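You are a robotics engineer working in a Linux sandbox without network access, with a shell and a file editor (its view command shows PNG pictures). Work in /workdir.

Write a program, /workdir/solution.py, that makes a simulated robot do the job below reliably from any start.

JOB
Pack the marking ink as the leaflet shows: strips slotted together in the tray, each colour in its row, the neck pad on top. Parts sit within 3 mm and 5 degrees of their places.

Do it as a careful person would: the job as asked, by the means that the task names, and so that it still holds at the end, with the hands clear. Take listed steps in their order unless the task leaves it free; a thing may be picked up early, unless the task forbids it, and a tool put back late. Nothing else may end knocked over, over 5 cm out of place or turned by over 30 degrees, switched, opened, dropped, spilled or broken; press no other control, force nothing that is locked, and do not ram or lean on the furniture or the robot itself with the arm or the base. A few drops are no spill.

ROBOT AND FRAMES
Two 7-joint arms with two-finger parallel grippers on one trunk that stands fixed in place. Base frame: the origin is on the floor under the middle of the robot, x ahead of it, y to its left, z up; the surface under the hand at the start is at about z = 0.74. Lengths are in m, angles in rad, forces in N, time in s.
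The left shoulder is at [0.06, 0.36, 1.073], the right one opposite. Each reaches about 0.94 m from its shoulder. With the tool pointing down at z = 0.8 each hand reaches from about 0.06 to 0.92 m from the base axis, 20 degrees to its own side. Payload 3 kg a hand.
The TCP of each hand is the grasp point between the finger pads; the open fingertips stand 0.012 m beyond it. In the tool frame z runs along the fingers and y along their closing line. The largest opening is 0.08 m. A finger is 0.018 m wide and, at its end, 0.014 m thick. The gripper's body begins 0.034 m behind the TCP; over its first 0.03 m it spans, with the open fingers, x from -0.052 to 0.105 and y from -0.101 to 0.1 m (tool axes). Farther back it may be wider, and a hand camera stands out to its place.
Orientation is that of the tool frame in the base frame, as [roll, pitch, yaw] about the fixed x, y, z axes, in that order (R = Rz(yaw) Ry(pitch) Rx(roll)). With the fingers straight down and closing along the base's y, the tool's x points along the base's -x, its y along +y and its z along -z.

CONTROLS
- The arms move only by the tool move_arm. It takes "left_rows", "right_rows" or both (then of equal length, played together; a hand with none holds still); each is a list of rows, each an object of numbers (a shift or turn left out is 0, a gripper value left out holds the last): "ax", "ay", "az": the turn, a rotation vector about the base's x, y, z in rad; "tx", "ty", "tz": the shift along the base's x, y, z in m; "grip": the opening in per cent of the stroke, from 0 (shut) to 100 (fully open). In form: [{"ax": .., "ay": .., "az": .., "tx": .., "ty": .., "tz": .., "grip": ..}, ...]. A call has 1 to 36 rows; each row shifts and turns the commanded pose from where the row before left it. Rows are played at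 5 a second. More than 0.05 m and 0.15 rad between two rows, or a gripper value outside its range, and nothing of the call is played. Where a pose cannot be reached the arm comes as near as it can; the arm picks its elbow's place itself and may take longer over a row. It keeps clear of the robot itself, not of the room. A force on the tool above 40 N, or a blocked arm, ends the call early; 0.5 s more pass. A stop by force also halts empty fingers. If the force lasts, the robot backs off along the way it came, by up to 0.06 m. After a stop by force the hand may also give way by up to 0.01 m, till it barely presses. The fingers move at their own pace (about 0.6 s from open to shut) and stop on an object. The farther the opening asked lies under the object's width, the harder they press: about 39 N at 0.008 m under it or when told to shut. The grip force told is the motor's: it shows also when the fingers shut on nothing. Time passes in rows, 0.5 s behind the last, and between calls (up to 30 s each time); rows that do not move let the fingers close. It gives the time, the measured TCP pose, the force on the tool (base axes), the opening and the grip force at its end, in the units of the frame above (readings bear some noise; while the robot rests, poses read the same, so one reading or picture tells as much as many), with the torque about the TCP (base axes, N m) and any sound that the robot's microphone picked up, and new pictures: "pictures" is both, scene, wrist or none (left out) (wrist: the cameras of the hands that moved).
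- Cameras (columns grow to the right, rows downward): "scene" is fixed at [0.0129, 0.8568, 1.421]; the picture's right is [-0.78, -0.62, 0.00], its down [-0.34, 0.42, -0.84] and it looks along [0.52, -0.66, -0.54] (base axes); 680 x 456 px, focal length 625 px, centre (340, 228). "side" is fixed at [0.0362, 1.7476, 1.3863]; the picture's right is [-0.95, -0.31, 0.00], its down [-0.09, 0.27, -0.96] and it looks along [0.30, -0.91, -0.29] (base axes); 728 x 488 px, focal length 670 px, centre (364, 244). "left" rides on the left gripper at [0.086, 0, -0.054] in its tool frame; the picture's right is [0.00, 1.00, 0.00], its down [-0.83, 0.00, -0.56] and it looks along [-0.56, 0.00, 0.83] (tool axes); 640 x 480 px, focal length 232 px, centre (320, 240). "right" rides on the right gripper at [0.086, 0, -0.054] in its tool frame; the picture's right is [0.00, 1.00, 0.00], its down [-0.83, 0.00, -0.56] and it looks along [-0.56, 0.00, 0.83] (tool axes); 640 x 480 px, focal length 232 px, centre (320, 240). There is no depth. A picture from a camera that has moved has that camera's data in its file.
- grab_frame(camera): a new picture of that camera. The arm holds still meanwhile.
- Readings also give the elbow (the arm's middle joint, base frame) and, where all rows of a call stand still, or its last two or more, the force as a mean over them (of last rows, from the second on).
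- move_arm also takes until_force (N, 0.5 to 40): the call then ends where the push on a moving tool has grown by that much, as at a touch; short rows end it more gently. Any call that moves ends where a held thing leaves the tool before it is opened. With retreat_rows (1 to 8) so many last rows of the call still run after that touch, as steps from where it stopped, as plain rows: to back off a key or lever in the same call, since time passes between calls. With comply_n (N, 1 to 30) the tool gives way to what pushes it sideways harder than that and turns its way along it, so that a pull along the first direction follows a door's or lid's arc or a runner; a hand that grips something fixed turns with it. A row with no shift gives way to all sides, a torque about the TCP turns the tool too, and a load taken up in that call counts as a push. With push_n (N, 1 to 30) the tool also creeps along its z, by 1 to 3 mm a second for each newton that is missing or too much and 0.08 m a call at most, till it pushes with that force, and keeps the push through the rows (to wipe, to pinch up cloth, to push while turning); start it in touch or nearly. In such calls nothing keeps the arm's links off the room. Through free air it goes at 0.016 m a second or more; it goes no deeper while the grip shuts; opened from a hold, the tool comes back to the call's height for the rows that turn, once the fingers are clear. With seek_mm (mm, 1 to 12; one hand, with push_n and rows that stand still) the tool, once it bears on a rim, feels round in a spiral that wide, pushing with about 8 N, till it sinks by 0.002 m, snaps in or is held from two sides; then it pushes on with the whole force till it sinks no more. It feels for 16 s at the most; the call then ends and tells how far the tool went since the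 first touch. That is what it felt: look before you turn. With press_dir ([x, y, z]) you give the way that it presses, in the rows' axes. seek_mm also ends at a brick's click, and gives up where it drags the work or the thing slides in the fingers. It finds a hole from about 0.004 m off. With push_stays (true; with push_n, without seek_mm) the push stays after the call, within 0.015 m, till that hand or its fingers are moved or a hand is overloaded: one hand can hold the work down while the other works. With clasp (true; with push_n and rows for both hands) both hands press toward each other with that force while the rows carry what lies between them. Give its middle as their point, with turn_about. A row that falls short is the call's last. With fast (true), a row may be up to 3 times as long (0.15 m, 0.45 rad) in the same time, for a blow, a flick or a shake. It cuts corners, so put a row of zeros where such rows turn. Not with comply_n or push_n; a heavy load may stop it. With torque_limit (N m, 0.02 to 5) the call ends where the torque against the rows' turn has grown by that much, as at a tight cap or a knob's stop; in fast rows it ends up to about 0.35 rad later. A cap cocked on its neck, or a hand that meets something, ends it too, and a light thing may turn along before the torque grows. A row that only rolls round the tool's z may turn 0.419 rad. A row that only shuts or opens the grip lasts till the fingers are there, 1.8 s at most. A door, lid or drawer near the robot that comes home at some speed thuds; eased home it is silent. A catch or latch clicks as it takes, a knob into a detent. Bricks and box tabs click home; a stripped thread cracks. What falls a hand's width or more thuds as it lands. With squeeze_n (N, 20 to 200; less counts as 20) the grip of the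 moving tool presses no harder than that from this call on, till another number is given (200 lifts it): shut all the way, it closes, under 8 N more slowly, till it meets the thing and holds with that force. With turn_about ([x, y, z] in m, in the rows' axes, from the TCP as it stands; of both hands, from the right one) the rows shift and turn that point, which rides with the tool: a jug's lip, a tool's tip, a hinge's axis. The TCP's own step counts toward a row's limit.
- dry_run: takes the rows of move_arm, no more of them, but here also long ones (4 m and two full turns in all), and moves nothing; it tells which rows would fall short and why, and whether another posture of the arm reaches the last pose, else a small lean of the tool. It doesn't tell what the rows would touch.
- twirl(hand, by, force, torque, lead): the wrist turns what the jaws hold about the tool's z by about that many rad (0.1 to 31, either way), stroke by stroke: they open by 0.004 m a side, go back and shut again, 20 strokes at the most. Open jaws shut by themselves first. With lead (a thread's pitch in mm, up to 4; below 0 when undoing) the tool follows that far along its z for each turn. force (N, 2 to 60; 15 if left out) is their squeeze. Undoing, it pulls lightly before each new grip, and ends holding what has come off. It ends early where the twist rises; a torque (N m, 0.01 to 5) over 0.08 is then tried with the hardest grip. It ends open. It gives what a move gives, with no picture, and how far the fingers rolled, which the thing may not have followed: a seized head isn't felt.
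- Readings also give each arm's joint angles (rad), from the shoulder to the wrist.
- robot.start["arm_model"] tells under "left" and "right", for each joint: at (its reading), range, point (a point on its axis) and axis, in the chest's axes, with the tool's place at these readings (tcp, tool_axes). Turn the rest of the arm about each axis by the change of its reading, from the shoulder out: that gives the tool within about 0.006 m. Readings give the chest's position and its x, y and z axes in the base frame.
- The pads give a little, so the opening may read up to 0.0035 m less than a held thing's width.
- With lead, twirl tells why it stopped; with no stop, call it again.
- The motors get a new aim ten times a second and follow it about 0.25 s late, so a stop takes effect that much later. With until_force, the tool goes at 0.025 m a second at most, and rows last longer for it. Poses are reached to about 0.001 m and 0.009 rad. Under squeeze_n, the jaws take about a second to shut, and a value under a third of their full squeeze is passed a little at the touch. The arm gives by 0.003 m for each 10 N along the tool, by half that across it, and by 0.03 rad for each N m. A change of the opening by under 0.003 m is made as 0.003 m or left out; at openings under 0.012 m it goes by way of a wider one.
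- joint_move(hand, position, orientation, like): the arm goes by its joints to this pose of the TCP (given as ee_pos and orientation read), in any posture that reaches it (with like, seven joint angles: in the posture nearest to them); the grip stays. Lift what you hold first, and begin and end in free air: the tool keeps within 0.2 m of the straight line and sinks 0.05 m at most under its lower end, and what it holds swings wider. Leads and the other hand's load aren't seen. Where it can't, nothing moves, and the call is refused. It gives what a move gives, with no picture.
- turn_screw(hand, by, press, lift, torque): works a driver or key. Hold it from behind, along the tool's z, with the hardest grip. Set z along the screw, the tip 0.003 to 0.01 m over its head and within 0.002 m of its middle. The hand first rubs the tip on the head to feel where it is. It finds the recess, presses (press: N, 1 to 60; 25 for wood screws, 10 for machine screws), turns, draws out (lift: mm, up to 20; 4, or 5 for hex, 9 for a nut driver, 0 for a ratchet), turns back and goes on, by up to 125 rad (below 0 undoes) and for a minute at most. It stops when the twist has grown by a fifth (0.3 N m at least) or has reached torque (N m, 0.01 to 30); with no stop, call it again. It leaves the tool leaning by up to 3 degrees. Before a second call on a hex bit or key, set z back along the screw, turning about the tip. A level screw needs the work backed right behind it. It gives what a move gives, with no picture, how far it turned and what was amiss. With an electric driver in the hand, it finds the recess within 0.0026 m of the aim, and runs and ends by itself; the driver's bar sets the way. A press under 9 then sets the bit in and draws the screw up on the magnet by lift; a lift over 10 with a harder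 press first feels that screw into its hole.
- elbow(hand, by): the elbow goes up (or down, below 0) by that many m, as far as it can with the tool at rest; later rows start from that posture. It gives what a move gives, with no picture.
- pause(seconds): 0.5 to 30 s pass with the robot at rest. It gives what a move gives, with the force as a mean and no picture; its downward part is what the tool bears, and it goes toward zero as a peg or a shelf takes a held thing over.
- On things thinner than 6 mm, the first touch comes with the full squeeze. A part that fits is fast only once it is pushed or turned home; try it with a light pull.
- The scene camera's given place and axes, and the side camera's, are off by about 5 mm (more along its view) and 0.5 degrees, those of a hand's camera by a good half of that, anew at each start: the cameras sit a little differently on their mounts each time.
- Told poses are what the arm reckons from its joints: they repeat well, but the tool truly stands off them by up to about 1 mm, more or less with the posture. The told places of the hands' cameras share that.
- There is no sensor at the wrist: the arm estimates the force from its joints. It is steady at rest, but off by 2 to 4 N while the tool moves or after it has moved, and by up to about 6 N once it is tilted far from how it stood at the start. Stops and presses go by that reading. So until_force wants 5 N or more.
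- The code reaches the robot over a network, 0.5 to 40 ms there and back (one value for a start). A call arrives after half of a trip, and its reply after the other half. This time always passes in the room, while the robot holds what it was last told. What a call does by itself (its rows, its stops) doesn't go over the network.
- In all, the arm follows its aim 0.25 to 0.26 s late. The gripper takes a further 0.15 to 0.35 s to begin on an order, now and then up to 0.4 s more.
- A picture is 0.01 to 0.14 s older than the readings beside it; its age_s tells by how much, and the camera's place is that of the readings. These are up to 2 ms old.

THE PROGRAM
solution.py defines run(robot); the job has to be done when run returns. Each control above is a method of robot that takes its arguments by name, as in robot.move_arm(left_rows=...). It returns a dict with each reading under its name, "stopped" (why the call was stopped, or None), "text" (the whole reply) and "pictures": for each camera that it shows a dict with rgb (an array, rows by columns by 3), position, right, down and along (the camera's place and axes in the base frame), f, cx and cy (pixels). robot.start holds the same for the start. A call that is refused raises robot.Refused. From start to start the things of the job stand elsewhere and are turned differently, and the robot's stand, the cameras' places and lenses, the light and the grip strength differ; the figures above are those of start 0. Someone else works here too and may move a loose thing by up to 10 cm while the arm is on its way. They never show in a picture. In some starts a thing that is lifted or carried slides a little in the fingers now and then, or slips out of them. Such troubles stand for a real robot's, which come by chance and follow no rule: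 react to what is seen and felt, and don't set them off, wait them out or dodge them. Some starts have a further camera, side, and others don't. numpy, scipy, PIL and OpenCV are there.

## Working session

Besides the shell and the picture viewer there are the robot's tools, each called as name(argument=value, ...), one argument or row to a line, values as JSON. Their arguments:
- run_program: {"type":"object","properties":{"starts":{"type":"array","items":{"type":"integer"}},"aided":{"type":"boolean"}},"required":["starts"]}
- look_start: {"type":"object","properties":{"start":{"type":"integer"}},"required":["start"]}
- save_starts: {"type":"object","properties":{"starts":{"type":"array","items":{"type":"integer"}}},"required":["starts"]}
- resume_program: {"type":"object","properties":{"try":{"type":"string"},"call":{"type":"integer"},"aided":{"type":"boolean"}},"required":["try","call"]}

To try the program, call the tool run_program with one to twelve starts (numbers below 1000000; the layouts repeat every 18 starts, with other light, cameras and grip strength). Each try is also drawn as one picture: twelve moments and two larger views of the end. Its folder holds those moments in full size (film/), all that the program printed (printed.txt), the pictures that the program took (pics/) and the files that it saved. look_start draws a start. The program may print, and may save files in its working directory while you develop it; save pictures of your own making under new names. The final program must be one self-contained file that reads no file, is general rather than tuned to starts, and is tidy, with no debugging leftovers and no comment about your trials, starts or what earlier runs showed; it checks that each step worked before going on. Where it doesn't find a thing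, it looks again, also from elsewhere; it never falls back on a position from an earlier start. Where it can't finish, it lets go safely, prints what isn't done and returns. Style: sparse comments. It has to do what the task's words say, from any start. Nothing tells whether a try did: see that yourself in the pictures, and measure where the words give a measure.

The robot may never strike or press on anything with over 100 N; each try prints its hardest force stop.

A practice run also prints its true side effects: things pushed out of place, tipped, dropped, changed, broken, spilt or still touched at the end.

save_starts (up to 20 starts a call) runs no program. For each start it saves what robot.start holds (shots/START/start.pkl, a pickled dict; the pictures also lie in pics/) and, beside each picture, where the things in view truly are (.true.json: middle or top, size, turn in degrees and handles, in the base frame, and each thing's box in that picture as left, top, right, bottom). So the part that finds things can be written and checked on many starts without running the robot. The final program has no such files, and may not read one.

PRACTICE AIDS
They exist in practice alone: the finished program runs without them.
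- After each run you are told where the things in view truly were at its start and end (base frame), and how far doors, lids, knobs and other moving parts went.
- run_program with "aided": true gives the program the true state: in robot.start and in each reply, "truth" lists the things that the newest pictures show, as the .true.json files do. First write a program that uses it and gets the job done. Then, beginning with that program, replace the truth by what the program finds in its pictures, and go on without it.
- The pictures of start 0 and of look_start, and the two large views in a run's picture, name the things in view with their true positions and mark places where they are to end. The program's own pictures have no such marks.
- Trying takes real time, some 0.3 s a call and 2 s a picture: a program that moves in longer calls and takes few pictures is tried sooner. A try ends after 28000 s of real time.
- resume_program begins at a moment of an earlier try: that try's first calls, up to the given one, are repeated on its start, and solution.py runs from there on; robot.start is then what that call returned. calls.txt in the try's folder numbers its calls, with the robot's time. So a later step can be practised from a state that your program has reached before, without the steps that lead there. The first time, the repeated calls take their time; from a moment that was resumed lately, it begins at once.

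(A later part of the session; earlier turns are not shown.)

```bash
cd /workdir && cat src/d_hand.py src/e_job.py
```

```text
# ---------------------------------------------------------------- the hands

def backed(T, distance):
    return T @ frame((0, 0, -distance))


def hand_boxes(opening):
    """Middles and half sizes of boxes round the hand in the tool frame: the body first, then the fingers."""
    boxes = [((-.052, -.101, -.064), (.105, .101, -.034)), ((-.07, -.11, -.3), (.12, .11, -.064))]
    for side in (-1, 1):
        for thick, back, tip in ((.014, -.012, .012), (.02, -.024, -.012), (.03, -.034, -.024)):
            boxes.append(((-.009, side * opening / 2, back), (.009, side * (opening / 2 + thick), tip)))
    boxes = np.array(boxes)
    return boxes.mean(1), abs(boxes[:, 1] - boxes[:, 0]) / 2


def clearance(T, opening, points):
    """Least distance between the hand at T and the points or the table, up to 0.03."""
    middle, half = hand_boxes(opening)
    least = np.min(apply(T, middle)[:, 2] - half @ abs(T[2, :3])) - TABLE
    points = (points - T[:3, 3]) @ T[:3, :3]
    points = points[np.all(abs(points - (.025, 0, -.14)) < (.13, .145, .19), 1)]
    least = min(least, .03)
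    if len(points):
        out = abs(points - middle[:, None]) - half[:, None]
        least = min(least, np.min(np.linalg.norm(np.maximum(out, 0), axis=2) + np.minimum(out.max(2), 0)))
    return least


def hand_points(opening):
    middle, half = hand_boxes(opening)
    return np.vstack([m + grid(*(np.linspace(-a, a, int(a / .012) + 2) for a in h)) for m, h in zip(middle, half)])


def room_for(first, second):
    """Whether two hands can hold one thing by these grasps."""
    return first.T[:3, 2] @ second.T[:3, 2] > -.6 and all(
        clearance(moved(a.T, dz=2), a.wide, apply(moved(b.T, dz=2), hand_points(b.wide))) > .012
        for a, b in ((first, second), (second, first)))


class Hand:
    def __init__(self, robot, name):
        self.robot, self.name = robot, name
        self.side = 1 if name == "left" else -1
        self.shoulder = np.array([.06, .36 * self.side, 1.073])
        self.rest = tool((.33, .5 * self.side, 1.12))
        self.mount = Mount()
        self.reply = robot.start
        self.aim = self.T
        self.load = self.grasp = None

    @property
    def T(self):
        T = frame(self.reply[self.name + "_ee_pos"])
        T[:3, :3] = Rotation.from_euler("xyz", self.reply[self.name + "_orientation"]).as_matrix()
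        return T

    @property
    def opening(self):
        return self.reply[self.name + "_grip_width"]

    @property
    def holding(self):
        return self.load is not None and max(self.grasp.width - .0035, .001) < self.opening < self.grasp.width + .002

    @property
    def bulk(self):
        load = [apply(inverse(self.grasp.T), self.load.bulk)] if self.load else []
        return apply(self.aim, np.vstack([hand_points(self.opening)] + load))

    def bearing(self, position):
        return np.arctan2(position[1] - self.shoulder[1], position[0] - self.shoulder[0])

    def coordinates(self, T):
        """Position, yaw, lean and roll, with the yaw unwrapped about the middle of the last joint's range."""
        yaw, pitch, roll = Rotation.from_matrix(T[:3, :3] @ DOWN).as_euler("ZYX")
        middle = self.bearing(T[:3, 3]) - self.side * np.pi / 4
        return np.r_[T[:3, 3], middle + wrap(yaw - middle), -pitch, roll]

    def stretch(self, T):
        """Distance from the shoulder to the wrist's centre."""
        z = T[:3, 2]
        back = self.shoulder - (T[:3, 3] - .207 * z)
        across = back - (back @ z) * z
        return np.linalg.norm(back - .088 * across / max(np.linalg.norm(across), 1e-6))

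    def strain(self, T):
        """How awkward the pose is for the arm; inf if it is out of reach."""
        stretch = self.stretch(T)
        turn = wrap(heading(T @ np.diag([-1, 1, -1, 1])) - self.bearing(T[:3, 3]) + self.side * np.pi / 4)
        if stretch > .711 or abs(turn) > 2.65 or T[2, 2] > -.17:
            return np.inf
        return (1.5 * ramp(stretch, .66, .711) ** 2 + ramp(stretch, .27, .17) + ramp(abs(turn), 2.1, 2.65)
                + .08 * abs(turn - self.side * np.pi / 4) + 4 * abs(T[2, 1]))

    def between(self, A, B, shift=.04, turn=.13):
        a, b = self.coordinates(A), self.coordinates(B)
        count = int(max(np.linalg.norm((b - a)[:3]) / shift, np.linalg.norm((b - a)[3:]) * 1.1 / turn)) + 1
        return [tool(c[:3], *c[3:]) for c in np.linspace(a, b, count + 1)[1:]]

    @staticmethod
    def rows(poses):
        keys = ("tx", "ty", "tz", "ax", "ay", "az")
        return [dict(zip(keys, map(float, np.r_[B[:3, 3] - A[:3, 3], twist(B @ inverse(A))[3:]])))
                for A, B in zip(poses, poses[1:])]

    def reaches(self, goals):
        poses = [self.aim]
        for goal in goals:
            poses += self.between(poses[-1], goal, .4, .8)
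        try:
            return "every row is in reach" in self.robot.dry_run(**{self.name + "_rows": self.rows(poses)})["text"]
        except self.robot.Refused:
            return False

    def send(self, rows, **options):
        self.reply = self.robot.move_arm(**{self.name + "_rows": rows}, **options)

    def go(self, *goals, opening=None, look=False, exact=True):
        """Move through free air, halting for a row at each goal."""
        poses = [self.aim]
        for goal in goals:
            poses += self.between(poses[-1], goal) + [goal]
        rows = self.rows(poses)
        if opening is not None:
            rows[max(len(rows) - 5, 0)]["grip"] = opening / .0008
        for first in range(0, len(rows), 36):
            last = look and first + 36 >= len(rows)
            self.send(rows[first:first + 36], **({"pictures": "wrist"} if last else {}))
            if self.reply["stopped"]:
                self.aim = self.T
                raise Trouble(self.reply["stopped"])
        off = twist(inverse(goals[-1]) @ self.T)
        short = np.linalg.norm(off[:3]) > .004 or np.linalg.norm(off[3:]) > .03
        self.aim = self.T if short else goals[-1] @ frame(.7 * off[:3], .7 * off[3:])
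        if short and exact:
            raise Trouble("the arm fell short")
        return self.view() if look else None

    def feel(self, goal, force=8, look=False):
        """Move straight and slowly till something is touched; gives the distance that was left."""
        start, way = self.aim[:3, 3], goal[:3, 3] - self.aim[:3, 3]
        rows = self.rows([self.aim] + self.between(self.aim, goal) + [goal])
        self.send(rows, until_force=force, **({"pictures": "wrist"} if look else {}))
        self.aim = goal
        if not self.reply["stopped"]:
            return 0.0
        if "row's line" not in self.reply["stopped"]:
            self.aim = self.T
            raise Trouble(self.reply["stopped"])
        left = way * (1 - (self.T[:3, 3] - start) @ way / (way @ way))
        self.aim = moved(goal, *-left)
        return np.linalg.norm(left)

    def wipe(self, touch, way):
        """Come down on what lies at about this pose and draw it along that way under a light push."""
        self.go(moved(touch, dz=.025))
        self.feel(moved(touch, dz=-.012), force=6)
        self.send(self.rows([self.aim] + self.between(self.aim, moved(self.aim, *way), .008)), push_n=7)
        self.aim = self.T

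    def grip(self, opening, **options):
        self.send([{"grip": opening / .0008}], **options)

    def seize(self, thing, grasp, pose):
        """Close the fingers, which stand at about this pose of the grasp; a card's edges get the least squeeze."""
        self.grip(0, squeeze_n=20 if grasp.use == "lift" else 200)
        off = twist(inverse(pose) @ self.T) * (1, 0, 1, 0, 1, 0)
        self.load, self.grasp = thing, grasp._replace(T=grasp.T @ frame(off[:3], off[3:]))
        if not self.holding:
            self.load = None
            raise Trouble(f"the fingers did not close on the {thing.name}")

    def view(self):
        pictures = self.reply.get("pictures") or {}
        if self.name not in pictures or self.reply is self.robot.start:
            pictures = self.robot.grab_frame(camera=self.name)["pictures"]
        return View(pictures[self.name], self.mount, self.T, self.opening)

    def unmasked(self, view):
        """The view without what the load hides."""
        return view.behind([apply(view.tool @ inverse(self.grasp.T), p) for p in self.load.parts]) if self.load else view


# ---------------------------------------------------------------- what is where

class Bench:
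    """The poses of all things, and the places in the tray, stage by stage."""

    def __init__(self):
        self.tray, self.rack, self.pad, self.leaflet = Tray(), Rack(), Pad(), Leaflet()
        self.scattered, self.stages = [], []
        self.held = self.worktop = None
        self.area = np.array([(.15, 1.1), (-.7, .8)])

    @property
    def places(self):
        return [place for stage in self.stages for place in stage]

    @property
    def packed(self):
        return [place.part for place in self.places if place.part]

    @property
    def loose(self):
        for strip in self.rack.strips:
            strip.T = None if self.rack.T is None else self.rack.T @ strip.slot
        return [thing for thing in (*self.rack.strips, *self.scattered, self.pad)
                if thing.T is not None and thing is not self.held and thing not in self.packed]

    @property
    def strays(self):
        return [thing for thing in self.loose if thing.astray]

    def missing(self, name):
        return PARTS[name] - sum(thing.name == name for thing in self.loose + self.packed + [self.held] if thing)

    def things(self, *but):
        for place in self.places:
            if place.part:
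                place.part.T = self.tray.T @ place.at
        return [thing for thing in (self.tray, self.rack, self.leaflet, *self.loose, *self.packed)
                if thing.T is not None and thing not in but]

    def obstacles(self, *but):
        return np.vstack([np.zeros((0, 3))] + [apply(thing.T, thing.hull) for thing in self.things(*but)])

    def on_worktop(self, points):
        return np.all([self.worktop.find_simplex(points[:, :2] + off) >= 0 for off in lathe([(.02, 0)], 6)[:, :2]], 0)

    def at_hand(self, points):
        """Which of these points lie low over the table, or a little beyond its edge."""
        low, high = self.area.T
        return np.all((points > (*low - .06, TABLE - .007)) & (points < (*high + .06, TABLE + .19)), 1)

    def free_spots(self, room, *but):
        """Well spread poses on the table with that much room round them, the roomy and central ones first."""
        spots = grid(np.arange(.2, 1, .015), np.arange(-.7, .7, .015), [TABLE])
        taken = [self.obstacles(*but)] + [apply(thing.T, self.pad.holes) for thing in (self.tray, self.pad)]
        gap = cKDTree(np.vstack(taken)[:, :2]).query(spots[:, :2])[0]
        appeal = 3 * np.minimum(gap, .1) - np.hypot(spots[:, 0] - .5, spots[:, 1])
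        free, chosen = (gap > room) & self.on_worktop(spots), []
        for spot in spots[free][np.argsort(-appeal[free])]:
            if all(np.linalg.norm(spot - other) > .06 for other in chosen):
                chosen.append(spot)
        return [frame(spot) for spot in chosen]

    def locate(self, thing, views):
        """Find the thing where it was, or else by a search."""
        matches = [] if thing.T is None else [fit(thing, views, thing.T)]
        if not any(m.good and m.share > .6 for m in matches):
            matches += [fit(thing.at(T), views, T) for T in search(thing, views, self.area, 3)]
        best = max((m for m in matches if m.good), key=lambda m: m.merit, default=None)
        if best:
            thing.T = thing.like(best.T, thing.T)
        return best

    def refresh(self, thing, view, within):
        """Fit a thing anew that should not have moved by more than that."""
        match = fit(thing, [view], thing.T)
        if not match.good or np.linalg.norm(apply(match.T, thing.hull) - apply(thing.T, thing.hull), axis=1).max() > within:
            raise Trouble(f"the {thing.name} is not where it was")
        thing.T = match.T

    def find_worktop(self, views):
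        """The part of the table that is within reach: the large pale areas at its height."""
        xs, ys = np.arange(.1, .93, .01), np.arange(-1, 1, .01)
        spots = grid(xs, ys, [TABLE])
        tint, seen = np.swapaxes([view.read("pale", spots) for view in views], 0, 1)
        pale = ((tint * seen).sum(0) > .6 * (seen.sum(0) + .5)).reshape(len(xs), len(ys))
        labels = ndimage.label(ndimage.binary_opening(pale, iterations=2))[0].ravel()
        large = (labels > 0) & (np.bincount(labels)[labels] > 200)
        if not large.any():
            raise Trouble("the table is not in sight")
        self.worktop = Delaunay(spots[large, :2])
        self.area = np.c_[self.worktop.min_bound, self.worktop.max_bound + (.08, 0)]

    def add_bottles(self, ink, matches):
        for match in sorted((m for m in matches if m.good), key=lambda m: -m.merit):
            axis = match.T[:3, 2]
            T = frame(apply(match.T, (0, 0, .055)), (0, 0, np.arctan2(axis[1], axis[0])))
            bottle = Bottle(ink, T @ tipped(np.arccos(axis[2]) if axis[2] < .99 else 0, 0))
            in_cell = bottle.upright and self.tray.covers(bottle.middle) and bottle.T[2, 3] < TABLE + .02
            others = [thing for thing in self.things() if isinstance(thing, Bottle)]
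            if (self.missing(bottle.name) and not in_cell and bottle.middle[2] > TABLE + .014
                    and all(np.linalg.norm(bottle.middle - other.middle) > .03 for other in others)):
                self.scattered.append(bottle)

    def find_bottles(self, views, former):
        for ink in INKS:
            model = Bottle(ink)
            if self.missing(model.name):
                poses = [b.T for b in former if b.tint == ink and not b.astray] + search(model, views, self.area, 8)
                self.add_bottles(ink, [fit(model, views, T, reaches=(5, 3, 2)) for T in poses])
        for ink in INKS:
            if self.missing(ink + " bottle"):
                known = [apply(b.T, part) for b in self.things() if isinstance(b, Bottle) for part in b.parts]
                rest = [view.behind(known) for view in views]
                poses = [T for lie in FallenBottle.lies for T in search(FallenBottle(ink, lie), rest, self.area, 2)]
                self.add_bottles(ink, [fit(Bottle(ink), rest, T, (.02,) * 3 + (.3,) * 3, frame(apply(T, (0, 0, .055))),
                                           (8, 5, 3, 2, 2)) for T in poses])

    def find_in_tray(self, views):
        """Look for missing parts at the empty places, where they may have dropped in."""
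        for place in self.places:
            T = self.tray.T @ place.at
            if place.name.endswith("strip"):
                strip = Strip(place.name == "long strip")
                if not place.part and self.missing(place.name) and shows_strip(views, strip, T):
                    place.part = strip
            for bottle in (Bottle(ink, T) for ink in INKS if place.name.endswith("bottle")):
                if not place.part and self.missing(bottle.name) and shows_cap(views, bottle, T):
                    if bottle.name == place.name:
                        place.part = bottle
                    else:
                        self.scattered.append(bottle)

    def find_card(self, thing, views):
        """Find a strip or the pad in whatever pose it has fallen; its slots or holes tell the faces apart."""
        thing.astray, thing.T, found = True, None, []
        cuts, known = copy.copy(thing), cKDTree(self.obstacles())
        cuts.parts, middle = [], thing.face.mean(0)
        flip = frame(middle, (np.pi, 0, 0)) @ frame(-middle)
        for T in card_poses(thing, views, known, self.at_hand) + self.rack.vacant * isinstance(thing, Strip):
            for T in [T, T @ flip]:
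                match = fit(thing, views, T, (.02,) * 3 + (.2,) * 3, T @ frame(middle), (8, 5, 3, 2, 2))
                face = apply(match.T, thing.face)
                readings = [view.read("brown", .8 * spread(borders(face)).reshape(-1, 3) + .2 * face.mean(0)) for view in views]
                tint, seen = map(np.concatenate, zip(*readings))
                if match.good and match.share > .45 and match.hits > 200 and tint[seen].mean() > .6 + .3 * isinstance(thing, Strip):
                    detail = fit(cuts, views, match.T, (.001,) * 6, reaches=(2, 2))
                    found.append((match.merit * support(borders(face), views, known).mean() * (.5 + detail.share), match.T))
        merit, T = max(found, key=lambda option: option[0], default=(0, None))
        thing.T, thing.merit = T if merit > 1.6 else None, merit
        return thing.T is not None

    def take_stock(self, views):
        """Update every pose from the views; tells whether all things were found."""
        if not self.locate(self.tray, views):
            return False
        former, self.scattered = self.scattered, []
        found = [self.locate(self.leaflet, views), self.locate(self.rack, views) or not self.rack.strips]
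        if self.pad is not self.held and self.pad not in self.packed:
            self.pad.T, self.pad.astray = None if self.pad.astray else self.pad.T, False
            match = self.locate(self.pad, views)
            if not match or match.share < .5:
                self.find_card(self.pad, views)
        self.find_in_tray(views)
        self.find_bottles(views, former)
        for strip in (Strip(long) for long in (True, True, False, False, False)):
            if all(found) and self.missing(strip.name) and self.find_card(strip, views):
                self.scattered.append(strip)
        return all(found) and not any(map(self.missing, PARTS))

    def remove(self, thing):
        self.rack.strips = [strip for strip in self.rack.strips if strip is not thing]
        self.scattered = [other for other in self.scattered if other is not thing]

    def rest(self, thing):
        """Note that the thing has been put down on the table or into the rack."""
        if isinstance(thing, Strip):
            thing.slot = min(Rack.slots, key=lambda slot: apart(self.rack.T @ slot, thing.T))
            self.rack.strips.append(thing)
        elif isinstance(thing, Bottle):
            self.scattered.append(thing)

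    def read_leaflet(self, views):
        """The order of the colours, from left to right in the leaflet's view from above."""
        votes = np.zeros((4, 4))
        for (i, row), (j, ink), view in itertools.product(enumerate(Leaflet.rows), enumerate(INKS), views):
            tint, seen = view.read(ink, apply(self.leaflet.T, row))
            votes[i, j] += tint[seen].sum()
        order = max(itertools.permutations(range(4)), key=lambda order: votes[range(4), order].sum())
        if np.sum(votes.argmax(1) == order) < 3:
            raise Trouble("the leaflet can't be read")
        return [INKS[j] for j in order]

    def lay_out(self, order):
        self.tray.T = self.tray.like(self.tray.T, self.leaflet.T @ flat(0, 0, 0, -np.pi / 2))
        self.stages = [[Place("long strip", flat(0, y, .004)) for y in (-PITCH / 2, PITCH / 2)],
                       [Place("short strip", flat(x, 0, .004, np.pi / 2)) for x in (-PITCH, 0, PITCH)]]
        self.stages += [[Place(ink + " bottle", flat(PITCH * (k - 1.5), y, .004)) for y in (-PITCH, 0, PITCH)]
                        for k, ink in enumerate(order)]
        self.stages += [[Place("neck pad", flat(0, 0, RIM))]]


def shows_strip(views, strip, T):
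    """Whether the strip's top edge shows as a bright ridge."""
    xs, hits, total = np.linspace(.006 - strip.half, strip.half - .006, 40), 0, 0
    for view in views:
        light, seen = view.rgb.mean(2), view.read("card", apply(T, grid(xs, [0], [STRIP_HEIGHT])))[1]
        left, top, right = (np.array([sample(light, view.project(apply(T, grid(xs, [y + side], [STRIP_HEIGHT]))))
                                      for y in np.linspace(-.001, .001, 5)]) for side in (-.0035, 0, .0035))
        hits += np.max(np.sum((top > 1.08 * np.maximum(left, right)) & seen, 1))
        total += seen.sum()
    return hits > .35 * max(total, 12)


def shows_cap(views, bottle, T):
    readings = [view.read(bottle.tint, apply(T, lathe([(.006, .09), (.005, .095)], 8))) for view in views]
    tint, seen = map(np.concatenate, zip(*readings))
    return seen.sum() >= 4 and tint[seen].mean() > .6
```

```bash
cd /workdir && sed -n 1,270p src/f_job.py
```

```text
# ---------------------------------------------------------------- the job

CARRY = TABLE + .114
LOOKOUTS = (
    {"left": (((.50, .40, 1.06), 0, -.3), ((.64, .14, 1.06), 0, -.2)),
     "right": (((.47, -.28, 1.06), 0, -.3), ((.68, -.16, 1.06), 0, -.2))},
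    {"left": (((.66, .46, 1.06), -1.2, -.2), ((.42, .12, 1.06), -1.2, -.3)),
     "right": (((.42, -.10, 1.06), 1.2, -.3), ((.70, -.40, 1.06), 1.0, -.1))},
)
MEETING = (.46, 0, 1.02)
SETBACKS = 14
Plan = collections.namedtuple("Plan", "hand thing grasp pick index put")


def carried(T, thing, grasp):
    """The tool pose over T at which the thing, held by this grasp, clears all others."""
    return moved(T, dz=max(CARRY - apply(T @ inverse(grasp.T), thing.hull)[:, 2].min(), .03))


def best_poses(hand, thing, T, grasp, opening, points):
    """Tool poses that hold the thing at T by this grasp, each with its cost, cheapest first."""
    found, rise = [], carried(T @ grasp.T, thing, grasp)[2, 3] - (T @ grasp.T)[2, 3]
    points = points[np.linalg.norm(points - T[:3, 3], axis=1) < .42]
    for variant in thing.variants(T):
        pose = variant @ grasp.T
        cost = max(hand.strain(pose), hand.strain(moved(pose, dz=rise)))
        if cost < np.inf and (gap := clearance(pose, opening, points)) > .0015:
            found.append((cost + 1.5 * ramp(gap, .012, .0015), pose))
    return sorted(found, key=lambda option: option[0])


class Job:
    def __init__(self, robot):
        self.hands = [Hand(robot, name) for name in ("left", "right")]
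        self.bench = Bench()
        self.active, self.rounds = self.hands[0], 0

    def other(self, hand):
        return self.hands[hand is self.hands[0]]

    # ---- moving about

    def route(self, hand, start, goal, thing=None, grasp=None):
        """Goals that lead from start to goal within reach and clear of all things, or None."""
        points = np.vstack([self.bench.obstacles(thing), self.other(hand).bulk])
        tree = cKDTree(points) if thing else None

        def passable(T):
            if thing and tree.query(apply(T @ inverse(grasp.T), thing.bulk))[0].min() < .01:
                return False
            return .17 < hand.stretch(T) < .714 and clearance(T, .04, points) > .006

        middle = (hand.coordinates(start) + hand.coordinates(goal)) / 2
        inward = -np.array([np.cos(hand.bearing(middle)), np.sin(hand.bearing(middle))])
        detours = [[]] + [[tool(middle[:3] + (*inward * pull, rise), *middle[3:])] for pull, rise in (
            (.07, 0), (0, .05), (.15, .03), (-.1, 0), (.08, .09), (.25, .08), (.1, .15))]
        for via in detours:
            goals = via + [goal]
            path = [T for A, B in zip([start] + via, goals) for T in hand.between(A, B, .025, .15)]
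            if all(map(passable, path[1:-1])):
                return goals
        return None

    def can_go(self, hand, goal, *further):
        way = self.route(hand, hand.aim, goal, hand.load, hand.grasp)
        return bool(way) and hand.reaches(way + list(further))

    def move(self, hand, goal, **options):
        self.active, way = hand, self.route(hand, hand.aim, goal, hand.load, hand.grasp)
        if not way:
            raise Trouble("there is no clear way")
        return hand.go(*way, **options)

    def park(self, hand):
        if apart(hand.aim, hand.rest) > .01:
            self.move(hand, hand.rest)

    def make_way(self, hand):
        self.park(self.other(hand))
        self.active = hand

    def travel(self, hand, goal, **options):
        self.make_way(hand)
        return self.move(hand, goal, **options)

    # ---- looking

    def look_from(self, hand, T):
        return hand.unmasked(self.travel(hand, T, opening=None if hand.load else .08, look=True, exact=False))

    def look_round(self):
        self.rounds += 1
        return [self.look_from(hand, tool(*spot)) for hand in sorted(self.hands, key=lambda h: h is not self.active)
                for spot in LOOKOUTS[(self.rounds - 1) % 2][hand.name]]

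    def nearest(self, xy):
        return min(self.hands, key=lambda hand: np.linalg.norm(hand.shoulder[:2] - xy))

    def look_closely(self, xy, hand):
        """Views of one spot with the wrist turned this way and that."""
        bearing, points, views = hand.bearing(xy), self.bench.obstacles(), []
        inward = -np.array([np.cos(bearing), np.sin(bearing)])
        self.make_way(hand)
        for turn, height, lean in ((1.4, .26, 0), (.7, .2, 0), (0, .21, -.25), (-.7, .2, 0), (-1.6, .26, 0)):
            poses = (tool((*(xy + inward * pull), TABLE + height + .04 * bool(hand.load)), bearing + hand.side * turn, lean)
                     for pull in np.r_[.02:.5:.01, 0:-.2:-.01])
            T = next((T for T in poses if .25 < hand.stretch(T) < .69 and clearance(T, .08, points) > .029), None)
            if T is not None and self.can_go(hand, T):
                views.append(self.look_from(hand, T))
        return views

    def look_about(self, xy):
        """Views of one spot from above and aslant from all sides."""
        hand, points = self.nearest(xy), self.bench.obstacles()
        views = self.look_closely(xy, hand)
        for x, y, z in lathe([(.18, TABLE + .21)], 6):
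            poses = [tool((xy[0] + x, xy[1] + y, z), np.arctan2(y, x) + turn) for turn in (-1.8, 1.8)]
            T = min(poses, key=hand.strain)
            if hand.strain(T) < 1.2 and clearance(T, .08, points) > .029 and self.can_go(hand, T):
                views.append(self.look_from(hand, T))
        return views

    def survey(self, mishap):
        """Find all things anew, looking closer and from elsewhere for as long as something is amiss."""
        bench, views, visited = self.bench, self.look_round(), []
        for _ in range(6):
            complete = bench.take_stock(views)
            spots = [stray.middle[:2] for stray in bench.strays] + ([] if complete else [mishap, bench.tray.xy])
            spots = [spot for spot in spots if all(np.linalg.norm(spot - other) > .12 for other in visited)]
            if complete and not spots:
                return
            visited += spots[:1]
            views += self.look_about(spots[0]) if spots else self.look_round()
        raise Stuck("not all parts can be found")

    def calibrate(self, hand):
        """Learn the seat of the hand's camera from views of the tray."""
        tray = self.bench.tray
        views, hand.mount.T, hand.mount.swell = self.look_closely(tray.xy, hand), np.eye(4), 0.0
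        match = fit(tray, views, tray.T, (.05, .05, .001, 0, 0, .5), reaches=(16, 12, 8, 5, 3, 2, 2, 2), mount=hand.mount)
        if match.share < .7 or match.clash > .05:
            hand.mount.T, hand.mount.swell = np.eye(4), 0.0
            raise Trouble("the views of the tray disagree")
        tray.T = flat(*match.T[:2, 3], TABLE, heading(match.T))
        return views

    def prepare(self):
        self.bench = bench = Bench()
        views = self.look_round()
        for thing in (bench.tray, bench.leaflet):
            thing.T = next(iter(search(thing, views, bench.area, 1)), None)
            if thing.T is None:
                raise Trouble(f"the {thing.name} is not in sight")
        for hand in sorted(self.hands, key=lambda h: h is not self.active):
            views += self.calibrate(hand)
        bench.find_worktop(views)
        if not bench.take_stock(views) and not bench.take_stock(views := self.look_round() + self.look_round()):
            raise Trouble("not all parts can be found")
        bench.lay_out(bench.read_leaflet(views))

    # ---- planning

    def put_poses(self, hand, thing, T, grasp, points):
        if grasp.use != "pack" and (grasp.use != "stand" or self.bench.tray.covers(T[:3, 3])):
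            return []
        return best_poses(hand, thing, T, grasp, grasp.narrow, points)[:2]

    def plans(self, things, targets):
        """Ways to take one of the things and set it down at one of the targets (None: only to take it),
        the cheapest first."""
        options = []
        around = [self.bench.obstacles(thing) for thing in things]
        everything = around[0] if len(things) == 1 else self.bench.obstacles()
        for grasp, hand in itertools.product(things[0].grasps, self.hands):
            if len(options) >= 8 and grasp.cost > sorted(cost for cost, _ in options)[7]:
                continue
            starts = [(*start, thing) for thing, points in zip(things, around)
                      for start in best_poses(hand, thing, thing.T, grasp, grasp.wide, points)[:2]]
            ends = [(0, None, None)] if targets is None else [
                (*end, index) for index, T in enumerate(targets if starts else ())
                for end in self.put_poses(hand, things[0], T, grasp, everything)]
            options += [(grasp.cost + a + b + .2 * (hand is not self.active), Plan(hand, thing, grasp, pick, index, put))
                        for (a, pick, thing), (b, put, index) in itertools.product(starts, ends)]
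        return [plan for _, plan in sorted(options, key=lambda option: option[0])]

    def choose(self, things, targets=None):
        for plan in self.plans(things, targets)[:12]:
            hand, thing, grasp, pick, _, put = plan
            self.make_way(hand)
            over = carried(pick, thing, grasp)
            onward = [] if put is None else self.route(hand, over, carried(put, thing, grasp), thing, grasp)
            if onward is not None and self.can_go(hand, over, pick, over, *onward, *[put][:len(onward)]):
                return plan
        return None

    def can_take(self, thing, points):
        return any(best_poses(hand, thing, thing.T, grasp, grasp.wide, points)
                   for grasp in thing.grasps for hand in self.hands)

    def rests(self, thing, targets=()):
        """Poses at which the thing can be put down, such that a hand can bring it on to the targets."""
        bench = self.bench
        spots = bench.rack.vacant if isinstance(thing, Strip) else bench.free_spots(thing.room, thing)
        return list(itertools.islice((T for T in spots[:24] if not targets or self.plans([thing.at(T)], targets)), 6))

    def meetings(self, giver, targets):
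        """Grasps for the other hand, each with a pose in the air at which to pass it the load. They are those
        that serve for a target, or else those that leave room for the giver to take it back by one that does."""
        thing, taker, points = giver.load, self.other(giver), self.bench.obstacles()
        turns = thing.variants(np.eye(4))[::len(thing.turns) // 8 or 1]

        def grasps(hand=None):
            return [grasp._replace(T=turn @ grasp.T) for grasp in thing.grasps if grasp.use != "lift" and (
                not hand or any(self.put_poses(hand, thing, T, grasp, points) for T in targets)) for turn in turns]

        options = [grasp for grasp in grasps(taker) if room_for(giver.grasp, grasp)]
        if not options:
            last = grasps(giver)
            options = [grasp for grasp in grasps() if room_for(giver.grasp, grasp)
                       and (not last or any(room_for(grasp, other) for other in last))]
        found = []
        for grasp in sorted(options, key=lambda grasp: grasp.cost)[:32]:
            A, B = giver.grasp.T, grasp.T
            axes = [5 * (backed(A, .2) - backed(B, .2))[:3, 3], (A + B)[:3, 2]]
            facing = Rotation.align_vectors([(0, giver.side, 0), (0, 0, -1)], axes)[0].as_rotvec()
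            poses = [frame(MEETING, turn) @ frame(turn=facing) @ frame(-(A + B)[:3, 3] / 2)
                     for turn in grid((0, -.3, .3), (0, -.3), (0, -.5, .5, -1, 1))]
            costs = [grasp.cost + giver.strain(T @ A) + taker.strain(T @ B) + 2 * abs(((T @ A) - (T @ B))[0, 2])
                     for T in poses]
            found.append((min(costs), grasp, poses[np.argmin(costs)]))
        return [(grasp, T) for cost, grasp, T in sorted(found, key=lambda option: option[0]) if cost < np.inf]

    # ---- handling

    def pick(self, plan):
        bench, (hand, thing, grasp, pose) = self.bench, plan[:4]
        seen = bench.rack if thing in bench.rack.strips else thing
        link, fallen_card = inverse(seen.T) @ pose, thing.astray and thing.tint == "card"
        view = self.travel(hand, carried(pose, thing, grasp), opening=grasp.wide, look=True)
        # A single view places a fallen card less well than the many that found it.
        bench.refresh(copy.copy(seen) if fallen_card else seen, view, .02 if fallen_card else .01)
        pose = seen.T @ link
        hand.go(backed(pose, .03))
        deeper = .008 if grasp.use == "lift" else 0
        if hand.feel(backed(pose, -deeper), look=True) > deeper + .002:
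            raise Trouble(f"something is in the way at the {thing.name}")
        if not fallen_card:
            bench.refresh(copy.copy(seen), hand.view(), .006)
        hand.seize(thing, grasp, pose)
        bench.held = thing
        bench.remove(thing)
        hand.go(carried(hand.aim, thing, hand.grasp))

    def hand_over(self, giver, targets):
        thing, taker = giver.load, self.other(giver)
        for grasp, T in self.meetings(giver, targets)[:10]:
            self.make_way(giver)
            if self.can_go(giver, T @ giver.grasp.T):
                views, pose = [self.move(giver, T @ giver.grasp.T, look=True)], T @ grasp.T
                if self.can_go(taker, backed(pose, .06), pose):
                    break
        else:
            raise Trouble(f"the {thing.name} can't be passed to the other hand")
        for side in (-.07, .07):
            lookout = pose @ frame((0, side, -.07))
            if clearance(lookout, .08, giver.bulk) > .012 and self.can_go(taker, lookout):
                views.append(self.move(taker, lookout, opening=.08, look=True))
        opening = grasp.wide + .008
        views.append(self.move(taker, backed(pose, .06), opening=opening, look=True))
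        model = copy.copy(thing)
```

```bash
cd /workdir && sed -n 271,530p src/f_job.py; cat src/z_debug.py; cat summ.sh
```

```text
        if thing.tint == "card":
            model.astray = True
        match = fit(model, views, T, (.005, .002, .005, .1, .15, .05), giver.T, (24, 16, 10, 6, 3, 2, 2))
        if not (giver.holding and match.good):
            raise Trouble(f"the {thing.name} does not show in the fingers")
        pose = match.T @ grasp.T
        taker.go(backed(pose, .03))
        if taker.feel(pose) > .002:
            raise Trouble(f"something is in the way at the {thing.name}")
        taker.seize(thing, grasp, pose)
        self.active, giver.load = giver, None
        giver.grip(min(giver.grasp.wide + .008, .08))
        giver.go(backed(giver.aim, .06))
        self.make_way(taker)

    def check_grasp(self, hand, view):
        """Measure how the load now sits in the fingers."""
        thing, T = hand.load, view.tool @ inverse(hand.grasp.T)
        if not hand.holding:
            raise Trouble(f"the {thing.name} has left the hand")
        if isinstance(thing, Strip):
            view = view.behind([apply(other.T, other.bulk) for other in self.bench.things()])
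            match = fit(thing, [view], T, (.002, .001, 0, 0, 0, .005), view.tool, (20, 10, 5, 3))
            T = T @ frame(((inverse(T) @ match.T)[0, 3], 0, 0))
        elif isinstance(thing, Pad):
            match = fit(thing, [view], T, (.003, .002, .002, .01, .02, .01), view.tool)
            T = match.T if match.good else T
        hand.grasp = hand.grasp._replace(T=inverse(T) @ view.tool)

    def viewpoint(self, hand, T):
        """From where to look at the load and its place: a little aside, where the load would hide too much."""
        over = carried(T @ hand.grasp.T, hand.load, hand.grasp)
        aside = {Pad: -.06 * T[:3, 0], Strip: .045 * over[:3, 0] * (1, 1, 0)}.get(type(hand.load), np.zeros(3))
        for part in (1, .6, .3):
            there = moved(over, *aside * part)
            if hand.stretch(there) < .711 and clearance(there, .04, self.bench.obstacles()) > .01:
                return there
        return over

    def put(self, hand, T, anchor=None):
        """Carry the load to the pose T, which moves with the anchor; let it down, let go and look."""
        bench, thing = self.bench, hand.load
        if thing.tint == "card":
            thing.astray = False
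        view = self.travel(hand, self.viewpoint(hand, T), look=True)
        self.check_grasp(hand, view)
        if anchor:
            at = inverse(anchor.T) @ T
            bench.refresh(anchor, hand.unmasked(view), .01)
            T = anchor.T @ at
        pose = T @ hand.grasp.T
        over = carried(pose, thing, hand.grasp)
        via = [over] if apart(over, hand.aim) > .006 else []
        hand.go(*via, moved(pose, dz=thing.entry + .008))
        if hand.feel(moved(pose, dz=-.003)) > .012:
            raise Trouble(f"the {thing.name} does not go down to its place")
        hand.grip(hand.grasp.narrow)
        hand.load, bench.held, thing.T = None, None, T
        return hand.go(over, look=True)

    def bring(self, targets):
        """Pass the load between the hands till one can set it down at a target, the first ones preferred.
        Gives that hand, the target's index and the load's pose there."""
        for _ in range(4):
            hand = next(hand for hand in self.hands if hand.load)
            thing, grasp = hand.load, hand.grasp
            self.make_way(hand)
            for index, T in enumerate(targets):
                for _, pose in self.put_poses(hand, thing, T, grasp, self.bench.obstacles()):
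                    if self.can_go(hand, carried(pose, thing, grasp), pose):
                        return hand, index, pose @ inverse(grasp.T)
            self.hand_over(hand, targets)
        raise Trouble(f"the {thing.name} can't be set down")

    def set_down(self, hand, T):
        thing = hand.load
        self.put(hand, T, self.bench.rack if isinstance(thing, Strip) else None)
        self.bench.rest(thing)

    def seated(self, hand, place, thing, view):
        bench = self.bench
        if thing is bench.pad:
            views = self.look_closely(bench.tray.xy, hand)
            base = fit(bench.tray, [v.behind([apply(thing.T, thing.bulk)]) for v in views], bench.tray.T)
            top = fit(thing, views, thing.T, reaches=(8, 5, 3, 2, 2))
            if not (base.good and top.good):
                raise Trouble("the neck pad does not show on the tray")
            bench.tray.T, thing.T = base.T, top.T
            return apart(top.T, base.T @ place.at) < .002
        bench.refresh(bench.tray, view, .015)
        T = bench.tray.T @ place.at
        return shows_strip([view], thing, T) if isinstance(thing, Strip) else shows_cap([view], thing, T)

    def step(self, places):
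        """Bring one part to one of these places, or a step nearer to that; tells whether it is packed."""
        bench = self.bench
        first = [thing for thing in bench.strays if thing.tint == "card" or thing.middle[2] > TABLE + .025]
        things = first[:1] or [thing for thing in bench.loose if thing.name == places[0].name]
        targets = [bench.tray.T @ place.at for place in places if place.name == things[0].name]
        if plan := self.choose(things, targets):
            self.pick(plan)
            hand, index, T = plan.hand, plan.index, plan.put @ inverse(plan.grasp.T)
        elif plan := self.choose(things):
            rests = self.rests(plan.thing, targets)
            self.pick(plan)
            hand, index, T = self.bring(targets + rests)
        else:
            self.make_room(things[0])
            return False
        if index >= len(targets):
            self.set_down(hand, T)
            return False
        view = self.put(hand, T, bench.tray)
        if not self.seated(hand, places[index], plan.thing, view):
            raise Trouble(f"the {plan.thing.name} does not sit right")
        places[index].part = plan.thing
        return True

    # ---- things that no hand can take where they are

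    def make_room(self, thing):
        """Move something out of the way, or drag the thing to where it can be taken."""
        bench = self.bench
        movable = [other for other in bench.loose if other is not thing and not isinstance(other, Strip)]
        gaps = [np.linalg.norm(other.middle - thing.middle) for other in movable]
        near = [movable[k] for k in np.argsort(gaps) if gaps[k] < .2]
        blockers = [other for k, other in enumerate(near) if self.can_take(thing, bench.obstacles(thing, *near[:k + 1]))]
        if not (any(self.set_aside(other, thing) for other in blockers[:1]) or self.drag(thing, 0)
                or any(self.set_aside(other, thing) for other in near[:3]) or self.drag(thing, .4)):
            raise Stuck(f"no hand can take the {thing.name}")

    def set_aside(self, other, thing):
        spots = self.bench.free_spots(other.room, other)
        for T in [T for T in spots if np.linalg.norm(T[:3, 3] - thing.middle) > .18 + other.room][:20]:
            if plan := self.choose([other], [T]):
                self.pick(plan)
                self.set_down(plan.hand, plan.put @ inverse(plan.grasp.T))
                return True
        return False

    def drags(self, thing, points, rubbing):
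        """Shifts that bring a fallen thing to where it can be taken; that part of it may rub on other things."""
        up, height, _, ways = thing.lying()
        level = Rotation.align_vectors([(0, 0, 1)], [up])[0].as_rotvec()
        T = frame((*thing.middle[:2], TABLE + height), level) @ frame(-thing.middle) @ thing.T
        area = apply(T, thing.bulk)
        props = cKDTree(area[:, :2]).query(points[:, :2])[0] < .012
        others = cKDTree(points[~props & (points[:, 2] < TABLE + .08), :2])
        options = []
        for shift in (length * way for length in np.arange(.04, .28, .03) for way in ways):
            swept = area + np.linspace(0, 1, 24)[:, None, None] * shift
            rubbed = np.mean(others.query(swept[..., :2])[0].min(0) < .008)
            if rubbed <= rubbing and self.bench.on_worktop(area + shift).all():
                options.append((rubbed, shift))
        return (shift for _, shift in sorted(options, key=lambda option: option[0])
                if all(self.can_take(thing.at(moved(T, *part * shift)), points) for part in (.8, 1)))

    def drag(self, thing, rubbing):
        """Press on a fallen thing with the shut fingers and draw it over the table."""
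        if not thing.astray or thing is self.bench.pad:
            return False
        points = self.bench.obstacles(thing)
        up, height, spots, _ = thing.lying()
        for shift in itertools.islice(self.drags(thing, points, rubbing), 8):
            spots = sorted(spots, key=lambda spot: spot[2] - .3 * (spot @ shift) / np.linalg.norm(shift))
            for spot, lean, hand, yaw in itertools.product(spots, (0, -.4), self.hands, np.radians(np.arange(0, 360, 30))):
                start = backed(tool(spot + up * height, yaw, lean), .012 - .009 * lean)
                end = moved(start, *shift[:2], TABLE + height - spot[2])
                path = [moved(start, dz=CARRY - spot[2]), start, end, moved(end, dz=CARRY - TABLE)]
                if max(map(hand.strain, path)) < 1.5 and all(
                        clearance(pose, 0, points) > .002 for pose in [start] + hand.between(start, end, .015)):
                    self.make_way(hand)
                    if self.can_go(hand, *path):
                        self.move(hand, path[0], opening=0)
                        hand.wipe(start, shift)
                        hand.go(moved(hand.aim, dz=path[3][2, 3] - hand.aim[2, 3]))
                        self.survey((thing.middle + shift)[:2])
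                        return True
        return False

    # ---- setbacks

    def withdraw(self):
        """Draw the working hand back and up, with its load if it still has it."""
        bench, hand = self.bench, self.active
        for each in self.hands:
            each.load = each.load if each.holding else None
        bench.held = self.hands[0].load or self.hands[1].load
        if hand.load:
            rise = carried(hand.aim, hand.load, hand.grasp)[2, 3] - hand.aim[2, 3]
        else:
            if hand.reply[hand.name + "_grip_force"] > 5:
                hand.grip(min(hand.opening + .013, .08))
            if clearance(hand.aim, hand.opening, np.vstack([bench.obstacles(), self.other(hand).bulk])) < .02:
                hand.go(backed(hand.aim, .03))
            rise = CARRY + .088 - hand.aim[2, 3]
        if rise > .031:
            hand.go(moved(hand.aim, dz=rise))

    def put_back(self):
        if self.bench.held:
            hand, _, T = self.bring(self.rests(self.bench.held))
            self.set_down(hand, T)

    def work(self):
        setbacks, lost = 0, False
        while True:
            try:
                if lost:
                    spot = self.active.T[:2, 3]
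                    self.withdraw()
                if not self.bench.stages:
                    self.prepare()
                elif lost:
                    self.survey(spot)
                    self.put_back()
                lost = False
                stage = next((stage for stage in self.bench.stages if not all(place.part for place in stage)), None)
                if not stage:
                    return
                setbacks = 0 if self.step([place for place in stage if not place.part]) else setbacks + 1
                if setbacks > SETBACKS:
                    raise Trouble(f"the {stage[0].name} can't be brought to its place")
            except Trouble as trouble:
                setbacks, lost = setbacks + (6 if isinstance(trouble, Stuck) else 2), True
                if setbacks > SETBACKS:
                    raise

    def finish(self):
        """Leave with empty hands, whatever came before."""
        for action in (self.withdraw, self.put_back, self.lower_load, *(lambda h=h: self.park(h) for h in self.hands)):
            try:
                action()
            except Trouble as trouble:
                print("While clearing the hands:", trouble)

    def lower_load(self):
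        for hand in self.hands:
            if hand.load:
                over = hand.aim
                hand.feel(moved(over, dz=TABLE - apply(over @ inverse(hand.grasp.T), hand.load.bulk)[:, 2].min()))
                hand.grip(hand.grasp.wide)
                hand.load = self.bench.held = None
                hand.go(over)


def run(robot):
    job = Job(robot)
    try:
        job.work()
    except Trouble as trouble:
        left = collections.Counter(PARTS) - collections.Counter(part.name for part in job.bench.packed)
        print(f"Stopped, since {trouble}. Not packed:", ", ".join(f"{count} x {name}" for name, count in left.items()))
    job.finish()


# ==== development only ====
import pickle as _pickle, traceback as _tb, time as _time
_TXT = [None]
def _say(*a):
    print(*a, file=_TXT[0], flush=True)
def _p(T):
    return 'None' if T is None else '(%.4f,%.4f,%.4f,%.1f)' % (*T[:3, 3], np.degrees(heading(T)))
class _Rec:
    def __init__(s, robot):
        s.robot, s.start, s.Refused = robot, robot.start, robot.Refused
        s.f = open('log.pkl', 'wb'); s.n = 0; s.clock = 0; s.truth = robot.start.get('truth')
        s.dump('start', {}, robot.start)
    def dump(s, name, kw, r):
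        if isinstance(r, dict):
            r = dict(r)
            if r.get('pictures'):
                r['pictures'] = {k: {**p, 'rgb': cv2.imencode('.png', np.asarray(p['rgb']), [cv2.IMWRITE_PNG_COMPRESSION, 1])[1]} for k, p in r['pictures'].items()}
        _pickle.dump((name, kw, r), s.f); s.f.flush()
    def __getattr__(s, name):
        def call(**kw):
            s.n += 1
            try:
                r = getattr(s.robot, name)(**kw)
            except s.Refused as e:
                s.dump(name, kw, str(e)); _say('   refused', name, str(e)[:200]); raise
            s.dump(name, kw, r); s.clock = r.get('clock', s.clock); s.truth = r.get('truth') or s.truth
            if name == 'dry_run' and 'every row is in reach' not in r['text']: _say('   dry:', r['text'][:200])
            if r.get('stopped') and "row's line" not in r['stopped']: _say('   stop:', s.n, s.clock, r['stopped'][:100])
            for w in ('thud', 'click', 'crack'):
                if w in r.get('text', ''): _say('   sound', s.n, w)
            return r
        return call
def _wrap(cls, name, show):
    f = getattr(cls, name)
    def g(self, *a, **k):
        try:
            r = f(self, *a, **k)
        except Trouble as e:
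            if not getattr(e, 'told', 0): _say('!! TROUBLE', _R[0].n, _R[0].clock, name, e); e.told = 1
            raise
        t = show(self, r, *a, **k)
        if t: _say('%d %.0fs %s %s' % (_R[0].n, _R[0].clock, name, t))
        return r
    setattr(cls, name, g)
_R = [None]
def _m(m): return 'none' if not m else 's%.2f c%.2f h%d' % (m.share, m.clash, m.hits)
def _v(x): return '[' + ' '.join('%.1f' % (1000 * a) for a in x) + ']'
def _held(job, hand):
    tr = [t for t in _R[0].truth or [] if t['name'].split()[0] == hand.load.name.split()[0]]
    T = hand.T @ inverse(hand.grasp.T); c = apply(T, [0, 0, .048 if 'bottle' in hand.load.name else .033])
    t = min(tr, key=lambda t: np.linalg.norm(t['centre'] - c), default=None)
    return '' if not t or np.linalg.norm(t['centre'] - c) > .05 else ' true %s tilt %s' % (_v((t['centre'] - c) @ hand.T[:3, :3]), t['tilt'])
_LAST = [None, None]
_fit = fit
def fit(thing, views, T, *a, **k):
    _LAST[0] = _fit(thing, views, T, *a, **k); _LAST[1] = T
    return _LAST[0]
def _b(b): return '%s%.3f,%.3f' % (b.name[:3], *b.middle[:2]) + ('' if not b.astray else '!z%.3f,t%.0f,h%.0f' % (b.middle[2], np.degrees(np.arccos(min(b.T[2, 2], 1))), np.degrees(np.arctan2(b.T[1, 2], b.T[0, 2]))))
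_wrap(Bench, 'locate', lambda s, r, thing, views, *a: '%s %s %s' % (thing.name, _p(thing.T), _m(r)))
_refresh = Bench.refresh
def _refresh2(s, thing, view, within):
    try: _refresh(s, thing, view, within)
    finally: _say('%d %.0fs refresh %s %s %s d%.1f' % (_R[0].n, _R[0].clock, thing.name, _p(_LAST[0].T), _m(_LAST[0]), 1000 * apart(_LAST[0].T, _LAST[1])))
Bench.refresh = _refresh2
_wrap(Job, 'calibrate', lambda s, r, hand: '%s %s %.2f' % (hand.name, _v(twist(hand.mount.T)), hand.mount.swell))
_wrap(Bench, 'take_stock', lambda s, r, v: '%s %s' % (r, ' '.join(map(_b, s.strays))))
_wrap(Bench, 'read_leaflet', lambda s, r, v: str(r))
_wrap(Job, 'choose', lambda s, r, *a, **k: None if not r else '== %s %s grasp %.2f lean %.2f/%.2f roll %.2f pick %.3f put %.3f' % (r.hand.name, r.thing.name, r.grasp.cost / 2, r.hand.coordinates(r.pick)[4], r.hand.coordinates(r.pick if r.put is None else r.put)[4], r.hand.coordinates(r.pick)[5], r.hand.stretch(r.pick), 0 if r.put is None else r.hand.stretch(r.put)))
_wrap(Job, 'check_grasp', lambda s, r, hand, view: '%s %s %s' % (hand.load.name, _m(_LAST[0]), _v(twist(inverse(view.tool) @ _LAST[0].T @ inverse(_LAST[1]) @ view.tool))) + ' w%.1f' % (hand.opening * 1000) + _held(s, hand))
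_wrap(Job, 'seated', lambda s, r, hand, place, thing, view: '%s %s' % (place.name, r) + (' %s %s' % (_v(twist(inverse(s.bench.tray.T) @ thing.like(thing.T, s.bench.tray.T))), _m(_LAST[0])) if thing is s.bench.pad else ''))
_wrap(Hand, 'feel', lambda s, r, *a, **k: '%.1f F%s' % (r * 1000, s.reply[s.name + '_contact_force']))
_wrap(Job, 'set_down', lambda s, r, hand, T: 'RELAY %s' % _p(T))
_wrap(Job, 'make_room', lambda s, r, thing: 'RELAY room for %s' % _b(thing))
_wrap(Job, 'hand_over', lambda s, r, giver, t: 'HANDOVER from %s %s moved %s cost %.1f' % (giver.name, _m(_LAST[0]), _v(twist(inverse(_LAST[1]) @ _LAST[0].T)), s.other(giver).grasp.cost) + _held(s, s.other(giver)))
_wrap(Job, 'drag', lambda s, r, *a: 'SHOVE %s' % r)
_wrap(Job, 'survey', lambda s, r, spot: 'odd: ' + str([(t['name'][:5], t['centre'], t['yaw'], t['tilt']) for t in _R[0].truth or [] if t['tilt'] > 2]) + ' seen ' + ' '.join(map(_b, s.bench.strays)))
for _n in ('step', 'prepare', 'withdraw', 'put_back'): _wrap(Job, _n, lambda *a, **k: None)
_run = run
def run(robot, out='dbg.txt', rec=_Rec):
    _TXT[0] = open(out, 'w'); _R[0] = rec(robot)
    try:
        _run(_R[0])
    except Exception:
        _say(_tb.format_exc()); raise
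    _say('END', _R[0].n, _R[0].clock)

# forced drops for stress tests: _DROPS = {kind: chance}
_DROPS, _MAX, _UPTO, _SKIP = {}, 3, 99, ()
_RNG, _COUNT, _WHEN, _FRESH = [None], [0], [0], [True]
_pick, _go, _step = Job.pick, Hand.go, Job.step
def _pick2(job, plan):
    if _RNG[0] is None: _RNG[0] = np.random.default_rng(int(np.asarray(_R[0].start['pictures']['left']['rgb']).sum()))
    _WHEN[0] = 0
    if _FRESH[0] and _COUNT[0] < _MAX and _RNG[0].random() < _DROPS.get(plan.thing.name.split()[1], 0) and not job.bench.strays:
        _WHEN[0] = 1 if _RNG[0].random() < .55 else 2
    _FRESH[0] = False
    return _pick(job, plan)
def _go2(hand, *goals, **k):
    if hand.load and _WHEN[0]:
        _WHEN[0] -= 1
        if not _WHEN[0]:
            _COUNT[0] += 1
            poses = [hand.aim]
            for goal in goals: poses += hand.between(poses[-1], goal) + [goal]
            rows = hand.rows(poses)[:33]; j = int(min(len(rows) - 1, 10) * _RNG[0].random()); rows[j]['grip'] = hand.grasp.width / .0008 + 20
            _say('   sound FORCED DROP', _R[0].n, hand.load.name, j, len(rows))
            hand.send(rows[:j + 3]); hand.aim = hand.T
            raise Trouble('forced drop')
    return _go(hand, *goals, **k)
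def _step2(job, places):
    if len(job.bench.packed) >= _UPTO:
        job.bench.stages = [s for s in job.bench.stages if all(p.part for p in s)]; return True
    r = _step(job, places)
    _FRESH[0] = _FRESH[0] or r
    return r
Job.pick, Hand.go, Job.step = _pick2, _go2, _step2
#!/bin/bash
for d in runs/$1_start${4:-*}; do echo "--- $d $(tail -1 $d/dbg.txt | cut -c1-100) $(cat $d/printed.txt | head -1 | cut -c1-70)"; grep -E "TROUBLE|seated.*False|RELAY|HANDOVER|SHOVE|stop:|sound|odd|Error|refused" $d/dbg.txt | grep -v "forced drop\|thud" | sed "s/!! TROUBLE/!!/; s/   sound //; s/ survey odd://; s/hand_over HANDOVER from/HO/; s/ moved \[[^]]*\]//; s/set_down //; s/['()]//g; s/, / /g" | cut -c1-${2:-130} | head -${3:-8}; done
```

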